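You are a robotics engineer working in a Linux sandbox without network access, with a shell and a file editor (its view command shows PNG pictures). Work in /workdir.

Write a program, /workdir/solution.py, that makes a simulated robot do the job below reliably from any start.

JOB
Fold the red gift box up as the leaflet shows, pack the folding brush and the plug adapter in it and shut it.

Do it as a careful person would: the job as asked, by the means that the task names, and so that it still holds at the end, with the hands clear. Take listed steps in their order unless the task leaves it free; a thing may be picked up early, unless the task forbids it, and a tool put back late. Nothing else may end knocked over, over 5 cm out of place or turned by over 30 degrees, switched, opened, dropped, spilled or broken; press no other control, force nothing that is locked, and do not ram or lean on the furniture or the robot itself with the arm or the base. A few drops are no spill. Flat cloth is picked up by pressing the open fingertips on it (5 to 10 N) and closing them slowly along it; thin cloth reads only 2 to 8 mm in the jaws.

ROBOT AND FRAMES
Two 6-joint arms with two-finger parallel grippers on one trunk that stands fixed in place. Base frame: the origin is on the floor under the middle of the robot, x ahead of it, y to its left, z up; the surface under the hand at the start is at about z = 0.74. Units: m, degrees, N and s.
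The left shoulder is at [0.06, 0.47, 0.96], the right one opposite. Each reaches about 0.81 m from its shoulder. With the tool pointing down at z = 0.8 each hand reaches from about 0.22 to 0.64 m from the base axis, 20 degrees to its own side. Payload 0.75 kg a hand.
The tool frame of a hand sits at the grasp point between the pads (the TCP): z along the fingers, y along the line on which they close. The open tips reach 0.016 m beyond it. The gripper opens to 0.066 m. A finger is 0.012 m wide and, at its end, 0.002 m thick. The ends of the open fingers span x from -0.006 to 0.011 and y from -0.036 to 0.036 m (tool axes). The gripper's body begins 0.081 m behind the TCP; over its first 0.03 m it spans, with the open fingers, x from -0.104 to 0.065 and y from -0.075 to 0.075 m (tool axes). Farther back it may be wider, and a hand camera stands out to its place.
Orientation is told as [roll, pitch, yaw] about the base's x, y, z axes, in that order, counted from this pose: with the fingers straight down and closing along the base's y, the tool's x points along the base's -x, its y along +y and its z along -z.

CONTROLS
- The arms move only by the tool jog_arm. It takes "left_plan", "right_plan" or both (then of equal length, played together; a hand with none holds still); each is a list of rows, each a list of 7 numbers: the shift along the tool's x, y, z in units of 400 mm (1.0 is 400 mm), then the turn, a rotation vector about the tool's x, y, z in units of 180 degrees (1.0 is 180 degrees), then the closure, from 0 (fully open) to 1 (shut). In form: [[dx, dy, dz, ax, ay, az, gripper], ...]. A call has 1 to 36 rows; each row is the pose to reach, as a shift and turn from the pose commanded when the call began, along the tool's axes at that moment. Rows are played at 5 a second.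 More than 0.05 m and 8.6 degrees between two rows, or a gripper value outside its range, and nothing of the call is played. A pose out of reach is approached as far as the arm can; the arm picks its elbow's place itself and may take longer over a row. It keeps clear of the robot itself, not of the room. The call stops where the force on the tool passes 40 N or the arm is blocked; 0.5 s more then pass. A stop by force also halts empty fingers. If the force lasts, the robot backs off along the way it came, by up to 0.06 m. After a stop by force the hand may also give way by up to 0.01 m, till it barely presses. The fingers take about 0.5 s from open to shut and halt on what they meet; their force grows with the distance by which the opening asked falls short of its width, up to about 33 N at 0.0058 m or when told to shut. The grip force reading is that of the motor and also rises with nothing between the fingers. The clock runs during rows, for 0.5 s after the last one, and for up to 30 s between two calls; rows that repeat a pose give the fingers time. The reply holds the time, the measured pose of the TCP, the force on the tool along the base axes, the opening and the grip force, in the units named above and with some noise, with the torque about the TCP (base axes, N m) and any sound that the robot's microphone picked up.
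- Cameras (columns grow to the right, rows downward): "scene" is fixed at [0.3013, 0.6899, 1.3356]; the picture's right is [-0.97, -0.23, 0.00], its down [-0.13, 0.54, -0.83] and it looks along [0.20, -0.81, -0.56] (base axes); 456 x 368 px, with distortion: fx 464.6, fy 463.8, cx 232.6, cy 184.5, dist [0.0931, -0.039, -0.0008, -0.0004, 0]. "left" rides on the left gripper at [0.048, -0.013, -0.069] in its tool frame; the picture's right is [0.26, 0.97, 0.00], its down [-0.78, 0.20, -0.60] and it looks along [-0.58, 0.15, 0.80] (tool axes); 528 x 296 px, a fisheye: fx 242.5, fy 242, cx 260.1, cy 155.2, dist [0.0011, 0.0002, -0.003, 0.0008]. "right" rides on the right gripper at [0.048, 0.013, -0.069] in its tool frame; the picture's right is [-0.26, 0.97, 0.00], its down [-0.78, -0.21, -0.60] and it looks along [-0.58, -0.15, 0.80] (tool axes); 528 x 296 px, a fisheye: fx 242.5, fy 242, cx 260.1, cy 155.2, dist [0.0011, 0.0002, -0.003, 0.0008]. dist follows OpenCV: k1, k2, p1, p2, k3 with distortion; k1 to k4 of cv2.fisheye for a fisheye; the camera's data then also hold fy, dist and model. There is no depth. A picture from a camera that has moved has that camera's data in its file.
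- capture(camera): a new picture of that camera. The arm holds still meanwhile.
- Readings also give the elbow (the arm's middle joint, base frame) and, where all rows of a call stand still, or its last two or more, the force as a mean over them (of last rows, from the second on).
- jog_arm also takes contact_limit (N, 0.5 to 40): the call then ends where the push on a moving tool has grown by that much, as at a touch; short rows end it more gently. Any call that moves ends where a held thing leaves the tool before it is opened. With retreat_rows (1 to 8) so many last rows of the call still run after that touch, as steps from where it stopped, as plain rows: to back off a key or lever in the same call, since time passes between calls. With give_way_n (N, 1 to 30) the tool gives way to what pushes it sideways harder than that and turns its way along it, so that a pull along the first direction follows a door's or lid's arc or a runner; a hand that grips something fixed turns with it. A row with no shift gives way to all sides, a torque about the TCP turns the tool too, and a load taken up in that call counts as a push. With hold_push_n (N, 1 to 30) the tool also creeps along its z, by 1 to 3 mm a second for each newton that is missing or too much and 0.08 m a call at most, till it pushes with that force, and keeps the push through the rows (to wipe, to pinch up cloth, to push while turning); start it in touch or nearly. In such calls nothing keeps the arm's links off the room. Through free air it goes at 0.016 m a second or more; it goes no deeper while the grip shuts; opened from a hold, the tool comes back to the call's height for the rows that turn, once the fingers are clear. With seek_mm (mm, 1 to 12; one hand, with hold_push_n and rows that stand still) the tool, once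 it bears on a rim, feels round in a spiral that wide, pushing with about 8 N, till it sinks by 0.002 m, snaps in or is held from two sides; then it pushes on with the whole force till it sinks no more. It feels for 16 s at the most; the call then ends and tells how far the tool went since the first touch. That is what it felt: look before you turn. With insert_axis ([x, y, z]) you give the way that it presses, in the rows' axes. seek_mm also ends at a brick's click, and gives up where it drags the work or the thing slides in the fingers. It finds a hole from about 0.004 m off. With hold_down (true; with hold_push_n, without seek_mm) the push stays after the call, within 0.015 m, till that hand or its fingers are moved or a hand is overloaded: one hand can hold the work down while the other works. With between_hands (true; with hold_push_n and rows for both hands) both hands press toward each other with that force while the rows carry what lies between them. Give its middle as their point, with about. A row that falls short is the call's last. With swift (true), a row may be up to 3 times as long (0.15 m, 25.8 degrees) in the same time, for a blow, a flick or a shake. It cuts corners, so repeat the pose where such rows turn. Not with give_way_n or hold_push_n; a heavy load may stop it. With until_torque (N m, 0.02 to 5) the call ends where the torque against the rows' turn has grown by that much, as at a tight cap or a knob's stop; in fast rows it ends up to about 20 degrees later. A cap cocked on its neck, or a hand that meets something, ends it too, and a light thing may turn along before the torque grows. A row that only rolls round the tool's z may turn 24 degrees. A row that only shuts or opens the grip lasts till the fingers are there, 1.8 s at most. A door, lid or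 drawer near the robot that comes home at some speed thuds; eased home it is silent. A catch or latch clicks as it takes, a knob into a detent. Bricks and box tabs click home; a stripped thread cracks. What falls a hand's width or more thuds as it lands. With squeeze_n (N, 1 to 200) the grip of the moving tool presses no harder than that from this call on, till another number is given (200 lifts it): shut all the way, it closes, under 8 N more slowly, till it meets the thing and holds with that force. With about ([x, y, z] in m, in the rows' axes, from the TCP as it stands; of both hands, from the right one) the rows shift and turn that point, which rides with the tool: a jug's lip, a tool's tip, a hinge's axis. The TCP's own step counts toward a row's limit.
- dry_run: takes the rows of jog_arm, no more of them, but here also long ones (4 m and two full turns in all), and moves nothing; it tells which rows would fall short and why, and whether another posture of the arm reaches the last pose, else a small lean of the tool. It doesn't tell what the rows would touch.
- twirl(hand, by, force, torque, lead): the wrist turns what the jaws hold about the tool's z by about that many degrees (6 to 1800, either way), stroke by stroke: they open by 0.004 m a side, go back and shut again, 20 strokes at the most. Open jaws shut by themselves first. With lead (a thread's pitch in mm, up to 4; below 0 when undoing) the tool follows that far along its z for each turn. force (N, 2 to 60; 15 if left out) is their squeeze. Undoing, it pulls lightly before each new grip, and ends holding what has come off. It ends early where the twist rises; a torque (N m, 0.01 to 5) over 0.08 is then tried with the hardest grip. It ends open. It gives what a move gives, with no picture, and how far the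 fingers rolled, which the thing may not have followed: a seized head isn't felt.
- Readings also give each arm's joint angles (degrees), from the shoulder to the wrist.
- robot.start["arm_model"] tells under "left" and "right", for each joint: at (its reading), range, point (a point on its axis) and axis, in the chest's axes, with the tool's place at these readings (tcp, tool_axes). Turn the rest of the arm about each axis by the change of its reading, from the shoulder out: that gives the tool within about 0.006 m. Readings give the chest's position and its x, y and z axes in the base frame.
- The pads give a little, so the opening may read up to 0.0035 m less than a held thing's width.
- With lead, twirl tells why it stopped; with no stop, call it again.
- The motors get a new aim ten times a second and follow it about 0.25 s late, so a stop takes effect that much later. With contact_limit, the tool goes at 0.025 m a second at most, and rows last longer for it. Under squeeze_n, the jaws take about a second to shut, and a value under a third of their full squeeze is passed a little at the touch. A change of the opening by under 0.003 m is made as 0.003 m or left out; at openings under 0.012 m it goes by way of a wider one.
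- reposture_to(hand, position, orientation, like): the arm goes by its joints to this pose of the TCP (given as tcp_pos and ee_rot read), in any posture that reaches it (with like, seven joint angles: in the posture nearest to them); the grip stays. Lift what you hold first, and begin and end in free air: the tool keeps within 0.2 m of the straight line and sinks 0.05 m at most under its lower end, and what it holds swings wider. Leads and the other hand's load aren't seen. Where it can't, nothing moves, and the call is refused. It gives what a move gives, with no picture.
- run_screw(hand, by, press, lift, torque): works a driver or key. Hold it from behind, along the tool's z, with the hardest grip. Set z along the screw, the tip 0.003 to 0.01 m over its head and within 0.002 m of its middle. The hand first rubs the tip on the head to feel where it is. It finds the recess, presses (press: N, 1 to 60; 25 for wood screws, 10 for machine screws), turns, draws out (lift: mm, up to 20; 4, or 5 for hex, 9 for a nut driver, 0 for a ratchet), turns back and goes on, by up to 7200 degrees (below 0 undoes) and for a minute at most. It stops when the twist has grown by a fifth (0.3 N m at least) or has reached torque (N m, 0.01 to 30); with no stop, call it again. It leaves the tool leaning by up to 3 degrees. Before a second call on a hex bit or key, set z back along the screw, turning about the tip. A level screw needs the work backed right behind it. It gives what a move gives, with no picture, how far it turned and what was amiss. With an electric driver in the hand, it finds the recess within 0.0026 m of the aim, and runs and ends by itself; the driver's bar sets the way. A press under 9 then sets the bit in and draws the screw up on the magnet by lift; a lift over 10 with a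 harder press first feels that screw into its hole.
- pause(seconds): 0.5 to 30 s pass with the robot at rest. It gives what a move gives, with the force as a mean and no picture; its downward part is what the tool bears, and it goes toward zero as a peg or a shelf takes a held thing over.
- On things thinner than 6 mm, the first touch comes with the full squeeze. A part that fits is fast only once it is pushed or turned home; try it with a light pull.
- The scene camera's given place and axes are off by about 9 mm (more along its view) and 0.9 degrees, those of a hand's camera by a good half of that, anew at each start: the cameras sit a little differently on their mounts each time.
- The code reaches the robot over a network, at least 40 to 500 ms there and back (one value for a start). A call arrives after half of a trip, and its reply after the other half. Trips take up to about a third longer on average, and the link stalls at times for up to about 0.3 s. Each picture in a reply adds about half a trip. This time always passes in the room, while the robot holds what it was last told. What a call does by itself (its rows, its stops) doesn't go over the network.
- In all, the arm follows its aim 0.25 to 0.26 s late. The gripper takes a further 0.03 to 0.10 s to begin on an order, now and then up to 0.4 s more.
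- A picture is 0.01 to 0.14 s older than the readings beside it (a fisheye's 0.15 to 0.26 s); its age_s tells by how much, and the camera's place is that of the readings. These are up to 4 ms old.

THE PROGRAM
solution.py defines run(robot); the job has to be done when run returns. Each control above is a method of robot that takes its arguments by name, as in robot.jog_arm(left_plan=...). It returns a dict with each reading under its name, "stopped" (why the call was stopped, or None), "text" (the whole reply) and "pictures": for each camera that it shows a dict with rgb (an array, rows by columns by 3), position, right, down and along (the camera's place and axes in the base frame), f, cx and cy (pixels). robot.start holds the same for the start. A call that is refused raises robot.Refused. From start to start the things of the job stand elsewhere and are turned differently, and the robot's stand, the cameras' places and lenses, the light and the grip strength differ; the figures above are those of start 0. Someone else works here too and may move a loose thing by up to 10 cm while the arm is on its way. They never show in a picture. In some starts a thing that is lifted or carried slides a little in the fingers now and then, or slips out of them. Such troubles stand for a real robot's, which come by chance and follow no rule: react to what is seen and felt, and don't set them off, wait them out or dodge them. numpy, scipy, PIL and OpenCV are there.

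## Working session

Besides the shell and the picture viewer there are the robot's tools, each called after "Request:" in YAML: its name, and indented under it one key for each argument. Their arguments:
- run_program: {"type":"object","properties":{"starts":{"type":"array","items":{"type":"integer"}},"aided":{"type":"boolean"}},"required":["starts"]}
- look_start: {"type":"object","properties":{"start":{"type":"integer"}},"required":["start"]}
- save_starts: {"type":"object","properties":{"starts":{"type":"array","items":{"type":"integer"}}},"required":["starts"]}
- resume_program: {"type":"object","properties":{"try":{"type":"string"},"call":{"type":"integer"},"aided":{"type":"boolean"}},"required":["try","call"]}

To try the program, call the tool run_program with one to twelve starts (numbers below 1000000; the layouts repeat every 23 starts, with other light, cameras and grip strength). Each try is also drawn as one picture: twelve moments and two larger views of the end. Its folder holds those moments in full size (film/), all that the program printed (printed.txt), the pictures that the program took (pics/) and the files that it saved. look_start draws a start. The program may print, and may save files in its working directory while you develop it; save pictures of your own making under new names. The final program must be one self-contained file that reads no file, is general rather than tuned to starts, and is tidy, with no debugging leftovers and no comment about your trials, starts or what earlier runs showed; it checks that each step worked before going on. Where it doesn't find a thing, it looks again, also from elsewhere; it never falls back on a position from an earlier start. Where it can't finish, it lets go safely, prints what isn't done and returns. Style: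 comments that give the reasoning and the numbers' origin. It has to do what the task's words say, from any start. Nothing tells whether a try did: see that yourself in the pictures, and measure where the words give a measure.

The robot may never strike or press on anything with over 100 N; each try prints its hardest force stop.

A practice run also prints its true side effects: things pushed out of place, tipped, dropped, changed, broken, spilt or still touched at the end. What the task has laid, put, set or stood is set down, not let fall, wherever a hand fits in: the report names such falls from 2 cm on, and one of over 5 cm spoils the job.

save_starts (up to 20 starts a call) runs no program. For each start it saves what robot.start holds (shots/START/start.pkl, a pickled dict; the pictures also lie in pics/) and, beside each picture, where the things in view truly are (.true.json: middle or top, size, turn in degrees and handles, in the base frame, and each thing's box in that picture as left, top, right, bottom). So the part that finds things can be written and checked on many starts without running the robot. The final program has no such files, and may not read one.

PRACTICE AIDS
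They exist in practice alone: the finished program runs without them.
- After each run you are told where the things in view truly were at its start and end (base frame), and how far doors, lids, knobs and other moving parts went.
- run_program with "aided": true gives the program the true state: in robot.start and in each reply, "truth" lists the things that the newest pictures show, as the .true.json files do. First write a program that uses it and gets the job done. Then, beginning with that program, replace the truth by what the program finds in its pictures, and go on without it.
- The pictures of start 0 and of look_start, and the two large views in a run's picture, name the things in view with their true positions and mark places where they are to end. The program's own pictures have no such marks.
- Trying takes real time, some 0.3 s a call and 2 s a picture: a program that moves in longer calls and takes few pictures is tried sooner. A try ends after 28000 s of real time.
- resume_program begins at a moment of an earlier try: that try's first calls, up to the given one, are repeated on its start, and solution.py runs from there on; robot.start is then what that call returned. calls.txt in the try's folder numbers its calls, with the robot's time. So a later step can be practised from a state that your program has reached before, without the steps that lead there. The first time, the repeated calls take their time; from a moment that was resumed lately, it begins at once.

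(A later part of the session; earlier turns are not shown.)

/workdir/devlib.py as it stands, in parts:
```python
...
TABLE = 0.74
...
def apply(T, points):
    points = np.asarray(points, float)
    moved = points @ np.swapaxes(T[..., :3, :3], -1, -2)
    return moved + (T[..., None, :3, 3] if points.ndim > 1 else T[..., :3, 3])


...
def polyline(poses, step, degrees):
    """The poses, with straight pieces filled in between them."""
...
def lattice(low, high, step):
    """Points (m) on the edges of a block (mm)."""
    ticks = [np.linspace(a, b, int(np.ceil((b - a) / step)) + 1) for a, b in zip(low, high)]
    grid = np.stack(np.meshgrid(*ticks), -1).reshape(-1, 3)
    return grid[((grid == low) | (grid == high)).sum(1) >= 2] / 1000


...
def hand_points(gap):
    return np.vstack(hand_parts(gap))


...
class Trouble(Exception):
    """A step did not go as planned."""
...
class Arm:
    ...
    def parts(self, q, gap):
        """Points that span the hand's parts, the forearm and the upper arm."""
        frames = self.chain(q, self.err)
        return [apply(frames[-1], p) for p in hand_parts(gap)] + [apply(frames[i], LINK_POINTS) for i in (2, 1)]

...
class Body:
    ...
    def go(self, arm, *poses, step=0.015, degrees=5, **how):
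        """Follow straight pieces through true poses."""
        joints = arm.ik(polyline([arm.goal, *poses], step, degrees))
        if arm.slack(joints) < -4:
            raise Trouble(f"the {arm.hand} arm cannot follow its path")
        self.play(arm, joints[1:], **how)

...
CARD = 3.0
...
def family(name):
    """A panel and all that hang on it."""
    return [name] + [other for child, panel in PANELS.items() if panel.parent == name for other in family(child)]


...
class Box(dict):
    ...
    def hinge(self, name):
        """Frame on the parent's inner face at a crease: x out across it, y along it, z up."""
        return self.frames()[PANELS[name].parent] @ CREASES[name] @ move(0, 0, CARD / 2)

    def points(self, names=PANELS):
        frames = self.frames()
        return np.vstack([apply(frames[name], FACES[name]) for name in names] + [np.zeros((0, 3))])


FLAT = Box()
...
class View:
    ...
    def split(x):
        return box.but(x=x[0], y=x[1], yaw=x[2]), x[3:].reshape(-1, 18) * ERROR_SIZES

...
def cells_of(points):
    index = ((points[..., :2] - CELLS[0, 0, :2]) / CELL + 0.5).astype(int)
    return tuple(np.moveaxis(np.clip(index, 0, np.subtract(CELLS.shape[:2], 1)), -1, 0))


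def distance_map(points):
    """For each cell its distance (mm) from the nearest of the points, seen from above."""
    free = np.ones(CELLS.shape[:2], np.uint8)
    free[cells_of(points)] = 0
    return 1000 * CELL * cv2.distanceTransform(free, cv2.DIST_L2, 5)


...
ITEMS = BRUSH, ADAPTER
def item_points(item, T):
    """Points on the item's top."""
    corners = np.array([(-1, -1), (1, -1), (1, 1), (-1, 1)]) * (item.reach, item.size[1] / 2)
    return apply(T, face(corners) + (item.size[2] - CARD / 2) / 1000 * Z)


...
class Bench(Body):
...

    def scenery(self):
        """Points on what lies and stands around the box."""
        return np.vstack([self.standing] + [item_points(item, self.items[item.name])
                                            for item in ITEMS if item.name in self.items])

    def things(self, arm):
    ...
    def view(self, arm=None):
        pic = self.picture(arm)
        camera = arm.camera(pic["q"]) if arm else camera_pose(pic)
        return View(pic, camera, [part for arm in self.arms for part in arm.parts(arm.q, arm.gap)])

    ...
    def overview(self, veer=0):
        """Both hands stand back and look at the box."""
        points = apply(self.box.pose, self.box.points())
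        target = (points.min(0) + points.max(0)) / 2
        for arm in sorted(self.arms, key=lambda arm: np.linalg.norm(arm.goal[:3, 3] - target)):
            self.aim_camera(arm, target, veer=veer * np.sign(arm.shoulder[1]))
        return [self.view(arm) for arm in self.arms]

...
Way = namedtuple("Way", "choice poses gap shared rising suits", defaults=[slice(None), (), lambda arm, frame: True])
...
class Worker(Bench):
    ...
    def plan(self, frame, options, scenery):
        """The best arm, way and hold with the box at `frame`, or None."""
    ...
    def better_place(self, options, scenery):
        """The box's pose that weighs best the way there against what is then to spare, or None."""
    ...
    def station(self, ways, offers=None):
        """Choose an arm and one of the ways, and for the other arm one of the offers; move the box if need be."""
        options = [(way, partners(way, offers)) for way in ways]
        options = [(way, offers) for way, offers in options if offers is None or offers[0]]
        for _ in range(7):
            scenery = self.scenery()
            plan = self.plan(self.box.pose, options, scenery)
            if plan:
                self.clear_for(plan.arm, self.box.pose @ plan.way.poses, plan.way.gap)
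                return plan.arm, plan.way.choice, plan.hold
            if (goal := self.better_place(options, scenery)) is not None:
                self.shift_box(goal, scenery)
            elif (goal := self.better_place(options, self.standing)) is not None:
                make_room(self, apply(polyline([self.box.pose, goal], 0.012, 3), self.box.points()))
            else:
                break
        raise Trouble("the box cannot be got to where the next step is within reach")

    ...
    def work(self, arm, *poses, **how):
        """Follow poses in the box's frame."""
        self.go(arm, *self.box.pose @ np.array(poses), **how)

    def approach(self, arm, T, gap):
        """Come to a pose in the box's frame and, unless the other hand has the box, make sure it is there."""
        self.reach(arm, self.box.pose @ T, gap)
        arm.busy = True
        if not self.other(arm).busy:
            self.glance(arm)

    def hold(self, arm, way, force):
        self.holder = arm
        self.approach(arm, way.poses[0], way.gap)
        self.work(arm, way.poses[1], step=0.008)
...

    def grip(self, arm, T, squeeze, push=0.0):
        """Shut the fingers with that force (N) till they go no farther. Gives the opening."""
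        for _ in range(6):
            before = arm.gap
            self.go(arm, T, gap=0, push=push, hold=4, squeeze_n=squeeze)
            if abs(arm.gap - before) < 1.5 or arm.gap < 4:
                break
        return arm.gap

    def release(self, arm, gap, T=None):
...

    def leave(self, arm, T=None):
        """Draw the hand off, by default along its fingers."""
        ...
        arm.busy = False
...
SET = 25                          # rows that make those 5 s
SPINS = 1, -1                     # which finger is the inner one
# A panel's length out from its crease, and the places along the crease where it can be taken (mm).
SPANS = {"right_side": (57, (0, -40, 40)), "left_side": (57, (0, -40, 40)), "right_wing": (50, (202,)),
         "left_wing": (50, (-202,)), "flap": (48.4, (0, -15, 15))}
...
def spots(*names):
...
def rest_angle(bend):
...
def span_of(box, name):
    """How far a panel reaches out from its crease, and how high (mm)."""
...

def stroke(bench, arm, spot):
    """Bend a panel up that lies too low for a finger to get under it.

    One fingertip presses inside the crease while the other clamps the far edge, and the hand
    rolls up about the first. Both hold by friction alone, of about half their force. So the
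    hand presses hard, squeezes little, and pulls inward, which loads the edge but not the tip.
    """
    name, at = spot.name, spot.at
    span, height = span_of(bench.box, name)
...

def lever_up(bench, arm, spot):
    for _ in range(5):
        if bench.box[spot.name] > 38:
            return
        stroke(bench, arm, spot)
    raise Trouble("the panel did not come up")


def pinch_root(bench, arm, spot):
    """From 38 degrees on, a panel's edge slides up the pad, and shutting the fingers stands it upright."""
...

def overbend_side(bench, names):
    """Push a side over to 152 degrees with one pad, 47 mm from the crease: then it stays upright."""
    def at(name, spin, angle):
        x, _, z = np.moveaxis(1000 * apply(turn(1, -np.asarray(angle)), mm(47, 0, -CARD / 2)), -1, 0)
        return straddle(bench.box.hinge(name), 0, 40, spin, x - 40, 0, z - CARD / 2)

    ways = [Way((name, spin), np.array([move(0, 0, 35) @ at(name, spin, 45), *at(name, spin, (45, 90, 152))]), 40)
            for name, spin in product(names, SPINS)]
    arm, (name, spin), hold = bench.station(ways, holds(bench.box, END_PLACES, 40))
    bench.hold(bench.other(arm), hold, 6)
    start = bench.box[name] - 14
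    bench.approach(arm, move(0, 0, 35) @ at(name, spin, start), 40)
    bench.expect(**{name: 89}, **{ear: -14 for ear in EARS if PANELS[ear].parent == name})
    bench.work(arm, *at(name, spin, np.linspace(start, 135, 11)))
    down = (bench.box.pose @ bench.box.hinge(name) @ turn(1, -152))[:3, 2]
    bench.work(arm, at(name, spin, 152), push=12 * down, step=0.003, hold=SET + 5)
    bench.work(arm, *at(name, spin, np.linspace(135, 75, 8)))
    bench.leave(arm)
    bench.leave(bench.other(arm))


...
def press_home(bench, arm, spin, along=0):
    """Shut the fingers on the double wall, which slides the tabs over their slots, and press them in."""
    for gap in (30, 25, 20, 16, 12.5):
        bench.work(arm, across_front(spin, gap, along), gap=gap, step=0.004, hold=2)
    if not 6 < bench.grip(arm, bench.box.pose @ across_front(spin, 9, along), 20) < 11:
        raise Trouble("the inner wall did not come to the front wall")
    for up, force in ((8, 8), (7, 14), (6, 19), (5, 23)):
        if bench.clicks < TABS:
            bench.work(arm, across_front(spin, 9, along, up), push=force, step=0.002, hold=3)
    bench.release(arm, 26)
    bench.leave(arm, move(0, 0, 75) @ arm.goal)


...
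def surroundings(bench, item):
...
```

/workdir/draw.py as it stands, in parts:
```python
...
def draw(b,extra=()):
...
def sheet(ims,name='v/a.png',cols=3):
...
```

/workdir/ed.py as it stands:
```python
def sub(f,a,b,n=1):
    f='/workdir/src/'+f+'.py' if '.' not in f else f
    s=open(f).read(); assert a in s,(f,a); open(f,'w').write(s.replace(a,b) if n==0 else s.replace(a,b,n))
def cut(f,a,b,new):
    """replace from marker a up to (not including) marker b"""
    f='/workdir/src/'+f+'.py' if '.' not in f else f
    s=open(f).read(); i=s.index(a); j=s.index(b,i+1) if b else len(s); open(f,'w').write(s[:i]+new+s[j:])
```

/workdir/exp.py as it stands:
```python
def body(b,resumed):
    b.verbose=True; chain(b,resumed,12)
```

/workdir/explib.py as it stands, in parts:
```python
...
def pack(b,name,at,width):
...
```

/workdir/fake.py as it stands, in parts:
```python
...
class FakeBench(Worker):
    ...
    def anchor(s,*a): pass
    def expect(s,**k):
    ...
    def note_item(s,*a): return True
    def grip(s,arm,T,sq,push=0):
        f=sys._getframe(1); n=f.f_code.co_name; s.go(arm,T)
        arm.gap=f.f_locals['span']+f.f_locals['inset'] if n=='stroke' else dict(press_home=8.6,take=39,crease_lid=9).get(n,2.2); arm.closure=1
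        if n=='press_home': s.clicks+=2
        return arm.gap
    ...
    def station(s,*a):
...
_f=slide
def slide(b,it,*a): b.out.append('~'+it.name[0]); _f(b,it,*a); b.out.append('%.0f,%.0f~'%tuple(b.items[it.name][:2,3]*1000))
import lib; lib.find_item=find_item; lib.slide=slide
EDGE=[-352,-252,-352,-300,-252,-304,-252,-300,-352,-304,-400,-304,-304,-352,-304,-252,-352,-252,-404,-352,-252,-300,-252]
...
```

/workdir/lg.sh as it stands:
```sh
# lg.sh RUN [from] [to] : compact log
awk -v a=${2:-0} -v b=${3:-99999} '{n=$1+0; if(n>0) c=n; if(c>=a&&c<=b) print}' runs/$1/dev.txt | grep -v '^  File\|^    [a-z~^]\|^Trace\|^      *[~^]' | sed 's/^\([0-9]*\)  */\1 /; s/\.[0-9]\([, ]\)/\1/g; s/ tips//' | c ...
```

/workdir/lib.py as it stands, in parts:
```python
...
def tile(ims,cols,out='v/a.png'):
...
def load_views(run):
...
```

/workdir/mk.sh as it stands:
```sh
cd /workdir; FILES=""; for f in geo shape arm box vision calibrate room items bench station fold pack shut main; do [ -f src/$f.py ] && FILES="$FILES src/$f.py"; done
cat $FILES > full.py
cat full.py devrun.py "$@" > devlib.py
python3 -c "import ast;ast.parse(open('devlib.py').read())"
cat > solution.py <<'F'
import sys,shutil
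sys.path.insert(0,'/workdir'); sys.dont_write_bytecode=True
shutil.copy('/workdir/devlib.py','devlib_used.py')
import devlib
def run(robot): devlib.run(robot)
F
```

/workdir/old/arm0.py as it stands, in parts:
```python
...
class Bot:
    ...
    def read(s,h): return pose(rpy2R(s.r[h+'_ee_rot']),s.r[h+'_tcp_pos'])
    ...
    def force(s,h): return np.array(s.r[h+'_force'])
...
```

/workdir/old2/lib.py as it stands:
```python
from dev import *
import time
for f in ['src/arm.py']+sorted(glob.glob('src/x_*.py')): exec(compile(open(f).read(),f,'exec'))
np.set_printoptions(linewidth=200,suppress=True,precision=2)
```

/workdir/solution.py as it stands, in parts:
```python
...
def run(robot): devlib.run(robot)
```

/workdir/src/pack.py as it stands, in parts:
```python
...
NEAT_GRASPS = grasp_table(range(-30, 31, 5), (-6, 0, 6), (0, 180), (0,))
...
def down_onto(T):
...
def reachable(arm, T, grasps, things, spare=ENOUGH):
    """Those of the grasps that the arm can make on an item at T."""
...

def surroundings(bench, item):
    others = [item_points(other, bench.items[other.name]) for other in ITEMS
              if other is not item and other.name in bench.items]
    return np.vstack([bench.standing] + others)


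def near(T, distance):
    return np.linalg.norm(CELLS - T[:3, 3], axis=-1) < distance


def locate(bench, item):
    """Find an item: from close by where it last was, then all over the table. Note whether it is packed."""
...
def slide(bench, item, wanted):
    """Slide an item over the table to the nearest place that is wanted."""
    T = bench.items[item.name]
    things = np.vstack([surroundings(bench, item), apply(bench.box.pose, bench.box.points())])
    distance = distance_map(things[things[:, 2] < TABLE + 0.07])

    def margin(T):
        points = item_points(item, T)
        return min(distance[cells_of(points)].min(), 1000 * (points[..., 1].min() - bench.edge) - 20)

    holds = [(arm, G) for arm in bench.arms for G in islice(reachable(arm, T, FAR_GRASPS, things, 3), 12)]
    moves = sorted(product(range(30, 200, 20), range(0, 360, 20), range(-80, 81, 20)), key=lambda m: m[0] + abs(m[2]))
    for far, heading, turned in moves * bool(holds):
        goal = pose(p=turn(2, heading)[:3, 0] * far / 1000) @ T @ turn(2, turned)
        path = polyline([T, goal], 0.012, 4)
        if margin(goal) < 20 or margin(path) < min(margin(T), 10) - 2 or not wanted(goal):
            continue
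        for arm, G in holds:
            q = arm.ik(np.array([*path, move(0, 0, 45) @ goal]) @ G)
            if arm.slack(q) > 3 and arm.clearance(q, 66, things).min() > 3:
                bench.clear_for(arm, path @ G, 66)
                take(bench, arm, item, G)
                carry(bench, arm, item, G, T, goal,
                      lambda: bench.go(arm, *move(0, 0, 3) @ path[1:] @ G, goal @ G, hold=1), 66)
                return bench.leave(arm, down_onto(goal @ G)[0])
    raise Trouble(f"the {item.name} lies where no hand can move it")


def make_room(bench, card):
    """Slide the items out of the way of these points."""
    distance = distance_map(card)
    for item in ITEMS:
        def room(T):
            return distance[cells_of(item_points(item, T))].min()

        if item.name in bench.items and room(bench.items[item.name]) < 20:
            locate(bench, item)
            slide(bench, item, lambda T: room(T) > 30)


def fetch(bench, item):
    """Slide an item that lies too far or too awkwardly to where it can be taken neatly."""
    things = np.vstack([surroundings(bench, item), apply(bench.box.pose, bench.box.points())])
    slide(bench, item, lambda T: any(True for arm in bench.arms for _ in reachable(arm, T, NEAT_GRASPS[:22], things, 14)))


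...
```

```bash
cd /workdir; cat > /tmp/e.py <<'EOF'
from ed import *
cut('fold','def stroke(','def overbend_side(','''def stroke(bench, arm, spot, gap, inset, pull):
    """Bend a panel up that lies too low for a finger to get under it.

    One fingertip presses inside the crease while the other clamps the far edge, and the hand
    rolls up about the first. Both hold by friction alone, of about half their force. So the
    hand presses hard, squeezes little, and pulls inward, which loads the edge but not the tip.
    """
    name, at = spot.name, spot.at
    bench.anchor(arm, at(LOW, gap, -inset))
    bench.work(arm, *at(np.linspace(LOW, 20, 9), gap, -inset), push=pull - 21 * Z)
    # If the fingers have closed in, the edge has slipped off or the panel stands up already.
    top = 48 if arm.gap > gap - 12 else 20
    # By now the crease has broken, and takes less force.
    bench.work(arm, *at(np.linspace(20, top, 10), gap, -inset), push=pull - 16 * Z, hold=SET - 5)
    if arm.gap > 1:
        beyond = np.degrees(np.arccos(np.clip((arm.gap - 0.6 * inset + 1) / SPANS[name][0], 0, 1)))
        bench.expect(**{name: max(rest_angle(top + beyond - 4), bench.box[name])})
    bench.work(arm, at(top, 66, -inset, 2), gap=66, hold=3)
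    bench.work(arm, at(10, 66, -inset, 6))
    bench.leave(arm, bench.box.pose @ at(0, 66, -inset, 65))


def stand_up(bench, arm, spot):
    """Get a panel upright and pinched at its root.

    From about 30 degrees on, its edge slides up the pad, and shutting the fingers is enough.
    """
    name, at = spot.name, spot.at
    pull = -3.5 * (bench.box.pose @ FLAT.hinge(name))[:3, 0]
    for _ in range(6):
        span, height = span_of(bench.box, name)
        steep = bench.box[name] > 38
        inset = 5 if steep else min((66 - span) / 2, 8)
        wide = min(span + 16, 66)
        bench.approach(arm, at(LOW, wide, -inset, 25 + height), wide)
        bench.work(arm, at(LOW, wide, -inset), step=0.008)
        bench.go(arm, arm.goal, push=16 if steep else 21, hold=1)
        bench.expect(**{name: bench.box[name]})
        if steep:
            break
        gap = bench.grip(arm, bench.box.pose @ at(LOW, span + inset - 0.5, -inset), 6, push=pull - 21 * Z, least=span - 6)
        if gap < 1.2:
            raise Trouble("the edge was missed")
        if gap < span - 1 - height / 6:
            break
        stroke(bench, arm, spot, gap, inset, pull)
    else:
        raise Trouble("the panel did not come up")
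    for gap in np.linspace(min(span, arm.gap - 6), 8, 4)[:4 * (arm.gap > 14)]:
        bench.work(arm, at(0, gap, -4), gap=gap, push=16, hold=1, squeeze_n=12)
    if not 1.2 < bench.grip(arm, bench.box.pose @ spot.pinch, 12, push=3) < 8:
        raise Trouble("the panel did not stand up between the fingers")
    bench.anchor(arm, spot.pinch)


def raise_panel(bench, names):
    """Stand a side or a wing up and lean it in by 45 degrees."""
    arm, spot, _ = bench.station([Way(spot, spot.poses, 66, rising=family(spot.name)) for spot in spots(*names)])
    stand_up(bench, arm, spot)
    bench.expect(**{spot.name: 72})
    bench.work(arm, *spot.at(np.linspace(0, 45, 10), CARD, -CARD / 2, 4), push=2, hold=SET)
    bench.work(arm, spot.at(0, CARD, -3, 2))
    bench.release(arm, 50, bench.box.pose @ spot.at(0, 50, -8, 2))
    bench.leave(arm, bench.box.pose @ spot.at(0, 50, -8, 65))


''')
sub('fold','''    lever_up(bench, arm, spot)
    pinch_root(bench, arm, spot)
    bench.hold(''','''    stand_up(bench, arm, spot)
    bench.hold(''')
sub('fold','''SPINS = 1, -1 ''','''LOW = -1.4                        # the roll at which, as the wrist gives, both fingertips bear: on card and on the table
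SPINS = 1, -1 ''')
sub('station','''    def grip(self, arm, T, squeeze, push=0.0):
        """Shut the fingers with that force (N) till they go no farther. Gives the opening."""''','''    def grip(self, arm, T, squeeze, push=0.0, least=4):
        """Shut the fingers with that force (N) till they go no farther or are within `least`. Gives the opening."""''')
sub('station','arm.gap < 4:','arm.gap < least:')
s=open('fake.py').read()
s=s.replace("def grip(s,arm,T,sq,push=0):","def grip(s,arm,T,sq,push=0,least=4):").replace("if n=='stroke' else dict","if n=='stand_up' and least!=4 else dict")
open('fake.py','w').write(s)
EOF
python3 /tmp/e.py; sh mk.sh exp.py; cat draw.py; cat lib.py | head -40; sh lg.sh 085_start1 396 445
```

```text
from fake import *
from PIL import Image,ImageDraw
def draw(b,extra=()):
    im=Image.new('RGB',(480,400),'white'); d=ImageDraw.Draw(im)
    def uv(p): p=np.asarray(p); return np.c_[(0.45-p[...,1].ravel())*500,(0.85-p[...,0].ravel())*500]
    for u,v in uv(b.standing): d.point((u,v),'green')
    for it in ITEMS:
        if it.name in b.items:
            for u,v in uv(item_points(it,b.items[it.name])): d.point((u,v),'blue')
    for B,c in [(b.box,'red')]+[(e,'orange') for e in extra]:
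        fr=B.frames()
        for n,p in PANELS.items():
            P=uv(apply(B.pose@fr[n],np.c_[p.corners,0*p.corners[:,0]]/1000)); d.line([tuple(x) for x in P]+[tuple(P[0])],c)
    d.line([(0,(.85-.18)*500),(480,(.85-.18)*500)],'black'); d.line([((.45-b.edge)*500,0),((.45-b.edge)*500,400)],'black')
    d.text((5,5),str(b.n),'black'); return im
def until_fail(n,upto=99):
    b=FakeBench(n); b.overview()
    for k,(name,step,names,done) in enumerate(stages(b)[:upto]):
        try:
            while todo:=[k for k in names if not done(k)]: step(b,todo); b.look()
        except Trouble as e: print(n,name,e); b.fail=(step,todo); break
    return b
def sheet(ims,name='v/a.png',cols=3):
    W=Image.new('RGB',(480*cols,400*((len(ims)+cols-1)//cols)),'white')
    for i,im in enumerate(ims): W.paste(im,(480*(i%cols),400*(i//cols)))
    W.save(name)
if __name__=='__main__':
    bs=[until_fail(int(n)) for n in sys.argv[1:]]; sheet([draw(b) for b in bs])
    import pickle
    for b in bs: b.fail=(b.fail[0].__name__,b.fail[1]) if hasattr(b,'fail') else None; pickle.dump(b,open(f'v/fail{b.n}.pkl','wb'))
import json,pickle,glob,time,sys
from PIL import Image
for f in 'geo shape arm box vision'.split()+[f for f in 'calibrate room items bench station fold pack shut main'.split() if glob.glob(f'/workdir/src/{f}.py')]: exec(compile(open(f'/workdir/src/{f}.py').read(),f'src/{f}.py','exec'))
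np.set_printoptions(linewidth=200,suppress=True,precision=2)
def start(s): return pickle.load(open(f'/workdir/shots/{s}/start.pkl','rb'))
def truth(s):
    T={}
    for c in ['scene','left','right']:
        for t in json.load(open(f'/workdir/shots/{s}/pics/000_{c}.true.json'))['things']: T.setdefault(t['name'],t)
    return T
def box_true(T):
    b=T['red gift box']; a=b['yaw']; c=np.array(b['centre'])
    if 'red gift box lid flap' in T:
        v=np.array(T['red gift box lid flap']['pivot'])-b['centre']; a=np.degrees(np.arctan2(-v[0],v[1]))
    return Box(x=c[0]*1000,y=c[1]*1000,yaw=a)
def draw(box,view,k=2,camera=None):
    im=cv2.resize(view.pic['rgb'],None,fx=k,fy=k,interpolation=cv2.INTER_CUBIC); fr=panel_frames(box,view.camera if camera is None else camera)
    hid=cv2.resize(1-view.open,None,fx=k,fy=k)>.5; im[hid]=im[hid]//2+np.uint8([0,0,60])
    uv=project(view.pic,on_panels(fr,EDGE_PANEL,np.c_[EDGE_START,edge_height(fr,0)]))
    for p in np.split(uv,EDGE_CUTS): cv2.polylines(im,[np.round(((np.clip(p,-900,1500)+.5)*k-.5)*16).astype(np.int32)],True,(0,255,0),1,cv2.LINE_AA,4)
    return im
def tile(ims,cols,out='v/a.png'):
    h=max(i.shape[0] for i in ims); w=max(i.shape[1] for i in ims); W=np.zeros((h*((len(ims)+cols-1)//cols),w*cols,3),np.uint8)
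    for j,i in enumerate(ims): W[j//cols*h:j//cols*h+i.shape[0],j%cols*w:j%cols*w+i.shape[1]]=i
    Image.fromarray(W).save(out)
def load_views(run):
    L=pickle.load(open(glob.glob(f'/workdir/runs/{run}*/log.pkl')[0] if '_' not in run else f'/workdir/runs/{run}/log.pkl','rb')); out=[]
    s=int(run.split('start')[1])%23; arms={h:Arm(h,start(s)) for h in('left','right')}
    for e in L:
        v=View(e['pic'],e['camera']); v.open=np.unpackbits(e['open'])[:v.open.size].reshape(v.open.shape).astype(float); v.vote=(v.vote*v.open).astype(np.float32); v.e=e; out.append(v)
    return out
def true_item(s,it):
    t=truth(s%23)[it.name]; return pose(p=[*t['centre'][:2],TABLE])@turn(2,t['yaw']+(90 if it is ADAPTER else 0))@move(-9*(it is ADAPTER),0,0)
398 r off -0,-1,1 0,-184,15 0,-187,14 F -1,-1,2 gap 3 (336 11 -9.3) front=22
399 r off 1,-3,-2 1,-139,72 1,-141,71 F 0,-2,-5 gap 2 (336 11 -9.3) front=47 rim=7 inner=6
400 r off 1,-1,-0 1,-123,84 1,-167,61 F 3,4,-3 gap 49 (336 10 -9.3) front=56 rim=7 inner=6
401 r off 3,-4,-1 4,-55,96 4,-108,68 F -3,-8,2 gap 60 (336 10 -9.3) rim=12 inner=10
402 r off 4,-3,-0 5,-30,77 4,-85,48 F -2,-9,3 gap 62 (336 10 -9.3) rim=54 inner=12
403 r off 4,-2,-1 4,-23,58 4,-76,33 F -1,-7,4 gap 59 (336 10 -9.3) rim=82 inner=11
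404 l off 0,-0,-1 -17,35,39 -8,30,39 F 6,-5,-3 gap 9 (336 11 -9.3) rim=82 inner=11
408 r off 3,-1,0 4,-22,44 3,-74,31 F -2,-6,5 gap 53 (335 11 -9.3) rim=98 inner=13
409 r off 2,1,2 3,-20,32 3,-71,31 F -2,-6,5 gap 50 (335 10 -9.3) rim=98 inner=25
410 r off 2,1,1 3,-28,20 3,-69,20 F 1,2,6 gap 41 (335 9 -9.4) rim=98 inner=41
411 r off 0,-1,-2 2,-38,10 2,-69,10 F 0,2,3 gap 30 (334 8 -9.2) rim=97 inner=58
412 r off 2,1,1 3,-40,10 2,-69,10 F -3,-7,4 gap 29 (336 12 -9.0) rim=97 inner=60
413 r off 2,1,2 3,-43,10 3,-69,10 F 3,7,-2 gap 25 (336 11 -9.1) rim=96 inner=65
414 r off 2,2,3 3,-48,11 3,-70,11 F 3,8,-2 gap 21 (335 12 -9.1) rim=85 inner=81
415 r off 1,2,3 3,-52,11 3,-69,11 F 3,7,-2 gap 17 (335 12 -9.2) rim=77 inner=93
 416 NOTE stopped in row 2 (right hand): the held thing left the tool; the commanded pose is now the measured one
417 r off 1,1,6 3,-58,15 3,-71,15 F -1,-0,-3 gap 12 (335 13 -9.1) rim=70 inner=109
418 r off 2,3,8 3,-60,17 3,-68,16 F 2,4,-0 gap 8 (336 14 -8.9) rim=70 inner=110
419 r off 2,3,8 3,-60,17 3,-68,17 F 1,3,0 gap 8 (336 14 -8.9) rim=70 inner=110
419 grip r off 2,3,8 3,-60,17 3,-68,17 F 1,3,0 gap 8 (336 14 -8.9) rim=70 inner=110
420 r off 3,2,8 3,-60,15 3,-69,15 F 1,1,6 gap 8 (336 13 -9.0) rim=71 inner=109
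421 r off 3,2,8 3,-60,15 3,-69,15 F 0,1,16 gap 8 (336 13 -9.0) rim=72 inner=108
422 r off 3,2,9 3,-60,15 3,-69,15 F -2,-3,21 gap 8 (336 13 -9.0) rim=74 inner=106
423 r off 3,2,10 3,-60,14 3,-69,14 F -0,0,25 gap 8 (336 13 -9.0) 
424 r off 1,-2,-1 1,-55,3 1,-81,3 F -2,-3,-0 gap 26 (336 12 -9.0) 
425 r off 4,4,9 4,-49,89 4,-75,89 F -0,0,-4 gap 26 (336 12 -9.0) 
431 look 0.000 0.000 (336 12 -9.2)  | err -0 -0 -0 RBE+5
MARK s5 431 pics 76 wall 339 cpu 28 sim 802
== 5 press its tabs home
433 station L (1, np.int64(0))
436 glance l 0.000 0 -0 -0 
437 l off -0,0,0 -0,-75,9 -0,-31,9 F 0,-1,2 gap 43 (336 12 -9.0) 
438 l off 1,0,0 0,-70,9 0,-41,9 F -7,9,2 gap 29 (336 13 -9.0) 
439 l off -0,0,1 -0,-70,9 -0,-46,9 F -7,10,2 gap 24 (336 13 -9.0) 
440 l off 1,-0,0 0,-71,9 0,-52,9 F -7,10,2 gap 19 (336 13 -9.0) 
441 l off 0,-0,0 0,-71,9 0,-55,9 F -7,10,1 gap 15 (336 13 -9.0) 
442 l off 1,0,0 1,-69,9 1,-57,9 F -7,11,2 gap 12 (336 12 -9.0) 
 443 NOTE heard: click, click
443 l off 2,0,0 0,-67,9 0,-58,9 F -8,11,2 gap 8 (336 9 -8.8) 
444 l off 1,0,-0 0,-67,8 0,-58,8 F -7,10,1 gap 8 (336 9 -8.8) 
444 grip l off 1,0,-0 0,-67,8 0,-58,8 F -7,10,1 gap 8 (336 9 -8.8) 
445 l off 2,-0,0 0,-76,9 1,-49,9 F -1,2,0 gap 26 (336 9 -8.8) 
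```

```bash
cd /workdir; cat > rs.py <<'EOF'
# real survey -> fake bench
from draw import *
import types
def real(run,ck='s0'):
    import devlib
    r=pickle.load(open(glob.glob(f'runs/{run}/ck_{ck}_*.pkl')[0],'rb')); b=FakeBench(int(run.split('start')[1])%23)
    b.box=Box(r.box); b.standing=r.standing; b.items=dict(r.items); b.edge=r.edge; b.packed=dict(r.packed); b.clicks=r.clicks; b.overview(); return b
EOF
cat > t1.py <<'EOF'
from rs import *
b=real('085_start0'); b.box=b.box.but(x=288,y=-109,yaw=-17,right_side=72)
ways=[Way(spot, spot.poses, 66, rising=family(spot.name)) for spot in spots('left_side')]
opt=[(w,None) for w in ways]
ex=[]
for sc in (b.scenery(),b.standing,*[surroundings(b,it) for it in ITEMS]):
    g=b.better_place(opt,sc); print(None if g is None else b.box.at(g)); 
    ex.append(draw(b,[b.box.at(g)] if g is not None else []))
sheet(ex,cols=2)
EOF
python3 t1.py; python3 - <<'EOF'
from lib import *
V=load_views('085_start0')
L=[v for v in V if v.e['call'] in range(146,152)]
print([v.e['call'] for v in L])
tile([draw(Box(x=288,y=-109,yaw=-16.9,right_side=72),v,1) for v in L],2,'v/b.png')
EOF
```

```text
{'x': np.float64(370.0), 'y': np.float64(-130.0), 'yaw': np.float64(-20.0), 'right_side': 72}
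{'x': np.float64(385.0), 'y': np.float64(-150.0), 'yaw': np.float64(-20.0), 'right_side': 72}
{'x': np.float64(370.0), 'y': np.float64(-130.0), 'yaw': np.float64(-29.999999999999996), 'right_side': 72}
{'x': np.float64(400.0), 'y': np.float64(-150.0), 'yaw': np.float64(-10.0), 'right_side': 72}
[150, 151]
```

View /workdir/v/a.png

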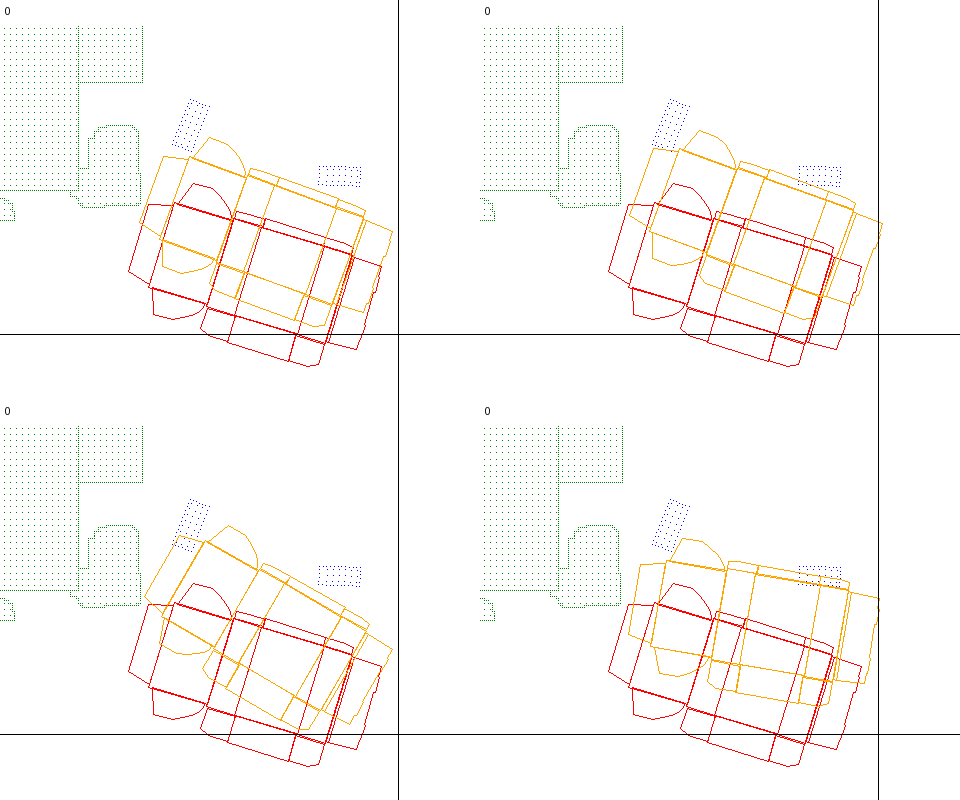

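View /workdir/v/b.png

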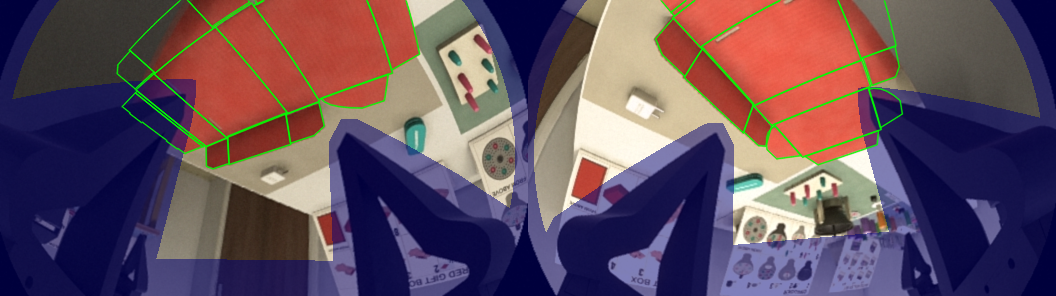

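```bash
cd /workdir; cat src/shape.py; grep -n "def lattice" -A6 src/geo.py; cat src/room.py | sed -n 1,73p; cat fk.sh
```

```text
# ---------------------------------------------------------- the hand's shape
# In the tool frame, in mm, from the robot's data and its outline in the scene camera.
# The fingers are pyramids that end at z = 16. The blocks (lowest and highest corner) are
# the rail, the motor and the two camera brackets.

BLOCKS = np.array([[(-32, -76, -100), (30, 76, -71)], [(-40, -28, -230), (28, 28, -100)],
                   [(-115, -24, -135), (-40, 24, -95)], [(30, -24, -92), (62, 24, -70)]], float)
FINGERTIP = move(-3, 0, -16)      # from the middle of the fingers' ends to the TCP
STAND = 0.18, 0.845               # the robot keeps its hands out of x and z both below these


def lattice(low, high, step):
    """Points (m) on the edges of a block (mm)."""
    ticks = [np.linspace(a, b, int(np.ceil((b - a) / step)) + 1) for a, b in zip(low, high)]
    grid = np.stack(np.meshgrid(*ticks), -1).reshape(-1, 3)
    return grid[((grid == low) | (grid == high)).sum(1) >= 2] / 1000


BLOCK_POINTS = [lattice(*block, 20) for block in BLOCKS]
LINK_POINTS = lattice((-35, -35, 0), (35, 35, 300), 35)


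def hand_parts(gap):
    """Points that span the two fingers and the blocks."""
    back = np.array([0, 22, 44, 66, 87.0])
    w = np.minimum(back, 66)
    finger = np.vstack([np.c_[3 - 0.05 * w + side * (6 + 0.33 * w), gap / 2 + outer * (2 + 0.38 * w), 16 - back]
                        for side in (1, -1) for outer in (0, 1)]) / 1000
    return [finger, finger * (1, -1, 1), *BLOCK_POINTS]


def hand_points(gap):
    return np.vstack(hand_parts(gap))


def block(a, b, c):
    """Distance from a block, given how far a point lies outside of it along each axis."""
    outside = np.sqrt(np.maximum(a, 0) ** 2 + np.maximum(b, 0) ** 2 + np.maximum(c, 0) ** 2)
    return outside + np.minimum(np.maximum(np.maximum(a, b), c), 0)


def hand_distance(T, gap, points):
    """Least distance (mm, below 0 inside) of the points from the hand, for each of its poses."""
    x, y, z = np.moveaxis(apply(inv(T), points).astype(np.float32) * 1000, -1, 0)
    w, y = np.clip(16 - z, 0, 66), np.abs(y)
    out = y - np.asarray(gap)[..., None] / 2
    d = block(0.95 * (np.abs(x - 3 + 0.05 * w) - 6 - 0.33 * w), np.maximum(-out, 0.93 * (out - 2 - 0.38 * w)),
              np.maximum(z - 16, -71 - z))
    for (x0, _, z0), (x1, y1, z1) in BLOCKS:
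        d = np.minimum(d, block(np.maximum(x0 - x, x - x1), y - y1, np.maximum(z0 - z, z - z1)))
    return d.min(-1, initial=999)


# ---------------------------------------------------------------- the room

# The table seen from above, in cells of 4 mm.
CELL = 0.004
CELLS = np.stack(np.meshgrid(np.arange(0, 0.9, CELL), np.arange(-0.7, 0.7, CELL), TABLE, indexing="ij"), -1)[:, :, 0]


def mean_seen(values, extra=1e-6):
    """Mean over the views that saw something; `extra` more views are taken to have seen nothing there."""
    return np.nansum(values, 0) / (np.isfinite(values).sum(0) + extra)


def brightness(view):
    return np.log(view.rgb[..., 1:].mean(2) + 10)


def greenness(view):
    """0.1 to 0.25 on the green mat, over 0.45 on the brush, about 0 or less on the rest."""
    green = (view.rgb[..., 1] - view.rgb[..., 0]) / (view.rgb[..., 1] + 25)
    # The lightest things, table and paper, are white: what they show is the camera's cast.
    light = view.rgb.min(2)
    return green - np.clip(np.median(green[light >= np.percentile(light, 90)]), -0.1, 0.1)


def table_edge(views, box):
    """y of the table's right edge: the sharpest straight fall in brightness on that side of the box."""
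    light = np.array([view.at(brightness(view), CELLS) for view in views])
    falls = mean_seen(light[:, :, 2:] - light[:, :, :-2], 0.3)[int(0.25 / CELL):int(0.72 / CELL)]
    y = CELLS[0, 1:-1, 1]
    return y[np.argmax(np.median(falls, 0) * (y < box["y"] / 1000 - 0.05))]


def neighbour_heights(views):
    """Heights of what stands on the green mat next door: its cells that no picture shows green."""
    green = np.array([view.at(greenness(view), CELLS) for view in views])
    card = mean_seen([view.at(view.vote, CELLS) for view in views]) > 0.3
    mat = (green > 0.075) & (green < 0.35)
    mostly = mean_seen(np.where(np.isfinite(green), mat, np.nan)) > 0.5
    count, _, boxes, _ = cv2.connectedComponentsWithStats(cv2.morphologyEx(mostly.astype(np.uint8), cv2.MORPH_OPEN,
                                                                           np.ones((3, 3))))
    heights = np.zeros(CELLS.shape[:2])
    boxes = boxes[1:][boxes[1:, 4] * CELL ** 2 > 0.004]
    if len(boxes):
        column, row = boxes[:, :2].min(0) + 3
        # The pegs along its side are under 0.055 m high; farther in stands a bowl of 0.11 m.
        heights[row:, column:] = 0.055
        heights[row + 15:, column + 32:] = 0.12
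        bare = (mat.sum(0) >= 2) | mostly | card
        heights *= cv2.morphologyEx(np.uint8(~bare), cv2.MORPH_OPEN, np.ones((3, 3))) | (heights > 0.1)
    return heights


def cells_of(points):
    index = ((points[..., :2] - CELLS[0, 0, :2]) / CELL + 0.5).astype(int)
    return tuple(np.moveaxis(np.clip(index, 0, np.subtract(CELLS.shape[:2], 1)), -1, 0))


def distance_map(points):
    """For each cell its distance (mm) from the nearest of the points, seen from above."""
    free = np.ones(CELLS.shape[:2], np.uint8)
    free[cells_of(points)] = 0
    return 1000 * CELL * cv2.distanceTransform(free, cv2.DIST_L2, 5)


def standing_points(heights):
    """Points on the tops of what stands within the arms' reach: 12 mm apart, and all along the rims."""
    heights = cv2.dilate(heights, np.ones((5, 5)))      # blur in the pictures takes some 8 mm off the rims
    keep = heights > cv2.erode(heights, np.ones((3, 3)))
    keep[::3, ::3] = True
    tops = (CELLS + heights[..., None] * Z)[keep & (heights > 0)]
    return tops[(tops[:, 0] < 0.8) & (np.abs(tops[:, 1]) < 0.55)]
cd /workdir; export OMP_NUM_THREADS=1 OPENBLAS_NUM_THREADS=1
echo "${@:-$(seq 0 22)}" | tr ' ' '\n' | xargs -P2 -n1 python3 fake.py 2>&1 | sort -n > f1.txt
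```

```bash
cd /workdir; cat > /tmp/e.py <<'EOF'
from ed import *
import re
sub('bench','''    def scenery(self):
        """Points on what lies and stands around the box."""
        return np.vstack([self.standing] + [item_points(item, self.items[item.name])
                                            for item in ITEMS if item.name in self.items])
''','''    def lying(self):
        return [item for item in ITEMS if item.name in self.items]

    def scenery(self, *without):
        """Points on what lies and stands around the box."""
        return np.vstack([self.standing] + [item_points(item, self.items[item.name])
                                            for item in self.lying() if item not in without])
''')
sub('bench','''[part for arm in self.arms for part in arm.parts(arm.q, arm.gap)])''','''STAND_PARTS + [part for arm in self.arms for part in arm.parts(arm.q, arm.gap)])''')
sub('shape','''LINK_POINTS = ''','''STAND_PARTS = [lattice((0, y, 760), (160, y + 100, 820), 40) for y in range(-500, 500, 100)]
LINK_POINTS = ''')
cut('pack','def surroundings(','def near(','')
s=open('src/pack.py').read().replace('surroundings(bench, item)','bench.scenery(item)'); open('src/pack.py','w').write(s)
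sub('pack','''    """Slide an item over the table to the nearest place that is wanted."""''','''    """Slide an item over the table to the nearest place that is wanted. Tells whether there was a way."""''')
sub('pack','''                return bench.leave(arm, down_onto(goal @ G)[0])
    raise Trouble(f"the {item.name} lies where no hand can move it")
''','''                bench.leave(arm, down_onto(goal @ G)[0])
                return True
    return False
''')
cut('pack','def make_room(','def fetch(','''def make_room(bench, options):
    """Slide an item out of the way that keeps the box from a good place. Tells whether that could be done."""
    lying = bench.lying()
    for group in [[item] for item in lying[::-1]] + [lying] * (len(lying) > 1):
        goal = bench.better_place(options, bench.scenery(*group))
        if goal is None:
            continue
        way = bench.plan(goal, options, bench.scenery(*group)).way
        swept = np.vstack([*apply(polyline([bench.box.pose, goal], 0.012, 3), bench.box.points()),
                           *apply(goal @ way.poses, hand_points(way.gap))])
        distance = distance_map(swept[swept[:, 2] < TABLE + 0.07])
        for item in group:
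            def room(T):
                return distance[cells_of(item_points(item, T))].min()

            if room(bench.items[item.name]) < 20:
                locate(bench, item)
                if slide(bench, item, lambda T: room(T) > 30):
                    return True
    return False


''')
sub('pack','''    slide(bench, item, lambda T: any(True for arm in bench.arms for _ in reachable(arm, T, NEAT_GRASPS[:22], things, 14)))
''','''    if not slide(bench, item, lambda T: any(True for arm in bench.arms
                                            for _ in reachable(arm, T, NEAT_GRASPS[:22], things, 14))):
        raise Trouble(f"the {item.name} lies where no hand can move it")
''')
sub('station','''            elif (goal := self.better_place(options, self.standing)) is not None:
                make_room(self, apply(polyline([self.box.pose, goal], 0.012, 3), self.box.points()))
            else:
                break''','''            elif not make_room(self, options):
                break''')
sub('fold','(5, 23)):','(5, 23), (4, 28)):')
s=open('fake.py').read()
s=s.replace("def slide(b,it,*a): b.out.append('~'+it.name[0]); _f(b,it,*a); b.out.append('%.0f,%.0f~'%tuple(b.items[it.name][:2,3]*1000))","def slide(b,it,*a):\n    b.out.append('~'+it.name[0]); r=_f(b,it,*a); b.out.append('%.0f,%.0f~'%tuple(b.items[it.name][:2,3]*1000) if r else 'NO'); return r")
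open('fake.py','w').write(s)
EOF
python3 /tmp/e.py; sh mk.sh exp.py; (sh fk.sh > /dev/null 2>&1 &) ; sh lg.sh 085_start3 105 | grep -v ' off \|glance\|anchor' | head -70
```

```text
107 station R 
153 look 0.004 0.004 (313 -31 -11.6) RS=72 | err -1 1 0 
161 shifted (401 -91 -10.0) RS=73 | err -0 -1 0 
161 station R Spot(name='left_side', spin=1, along=0)
Starting the step over: the edge was missed.
194 look 0.002 0.002 (412 -90 -9.3) RS=71 LS=37 | err -0 1 0 
194 station R 
Starting the step over: the edge was missed.
210 look 0.002 0.002 (422 -90 -8.5) RS=71 LS=42 | err -1 2 0 
210 station R 
230 look 0.001 0.001 (424 -89 -8.0) RS=71 LS=72 | err -0 2 0 
MARK s1 230 pics 51 wall 157 cpu 18 sim 388
== 1 set the sides upright
232 station R ('left_side', 1)
250 look 0.002 0.002 (439 -92 -3.7) RS=72 LFE=-12 LBE=-14 | err 0 2 0 
258 shifted (401 -111 -0.1) RS=71 LFE=-12 LBE=-14 | err -0 1 0 
258 station R ('right_side', 1)
279 look 0.002 0.002 (399 -110 -0.5) RFE=-5 RBE=-5 LFE=-12 LBE=-13 | err -0 1 0 
MARK s2 279 pics 58 wall 197 cpu 22 sim 489
== 2 fold the ears in
279 station R ('right_front_ear', 1)
300 look 0.003 0.003 (400 -110 -0.3) RBE=-4 LFE=-12 LBE=-13 | err -0 1 0 
300 station R ('left_front_ear', 1)
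321 look 0.002 0.002 (400 -109 -0.1) RBE=-4 LBE=-13 | err -1 1 0 
323 station R ('left_back_ear', -1)
344 look 0.003 0.003 (399 -108 -0.0) RBE=-5 | err -0 2 0 
352 shifted (296 -110 -0.0) RBE=-5 | err 0 -1 -0 
352 station R ('right_back_ear', -1)
375 look 0.007 0.007 (291 -108 -0.0)  | err -1 1 0 
MARK s3 375 pics 71 wall 292 cpu 27 sim 702
== 3 crease the front wall
383 shifted (326 -111 -0.0)  | err 0 2 -0 
383 station R ('right_front_ear', 1)
403 look 0.004 0.004 (327 -110 -1.2) front=22 | err -1 1 0 
MARK s4 403 pics 75 wall 313 cpu 28 sim 754
== 4 raise it and roll the inner wall over
411 shifted (324 -70 0.1) front=22 | err -0 2 -0 
411 station R -1
 439 NOTE stopped in row 3 (right hand): the held thing left the tool; the commanded pose is now the measured one
 449 NOTE heard: click, click
457 look 0.002 0.002 (325 -68 1.0)  | err -0 1 0 LS-5
MARK s5 457 pics 79 wall 354 cpu 30 sim 850
== 5 press its tabs home
MARK s6 457 pics 79 wall 354 cpu 30 sim 850
== 6 raise the lid's wings
457 station L 
Starting the step over: the panel did not stand up between the fingers.
489 look 0.003 0.003 (296 -64 2.3) RW=22 | err -1 1 0 LS-5
489 station L 
522 look 0.035 0.035 0.035 0.035 (285 -63 3.3) RW=75 | err -1 0 0 LS-4
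531 shifted (371 -71 -9.8) RW=74 | err -2 1 0 LS-4
531 station L 
Starting the step over: the edge was missed.
561 look 0.002 0.002 (380 -73 -11.0) RW=74 LW=33 | err 0 2 0 
561 station L 
Starting the step over: the edge was missed.
576 look 0.002 0.002 (385 -76 -11.4) RW=75 LW=33 | err -0 2 0 LS-4
576 station L 
Starting the step over: the edge was missed.
591 look 0.002 0.002 (389 -77 -12.2) RW=74 LW=33 | err -0 1 0 LS-4
devlib.Trouble: it did not work with: left wing
```

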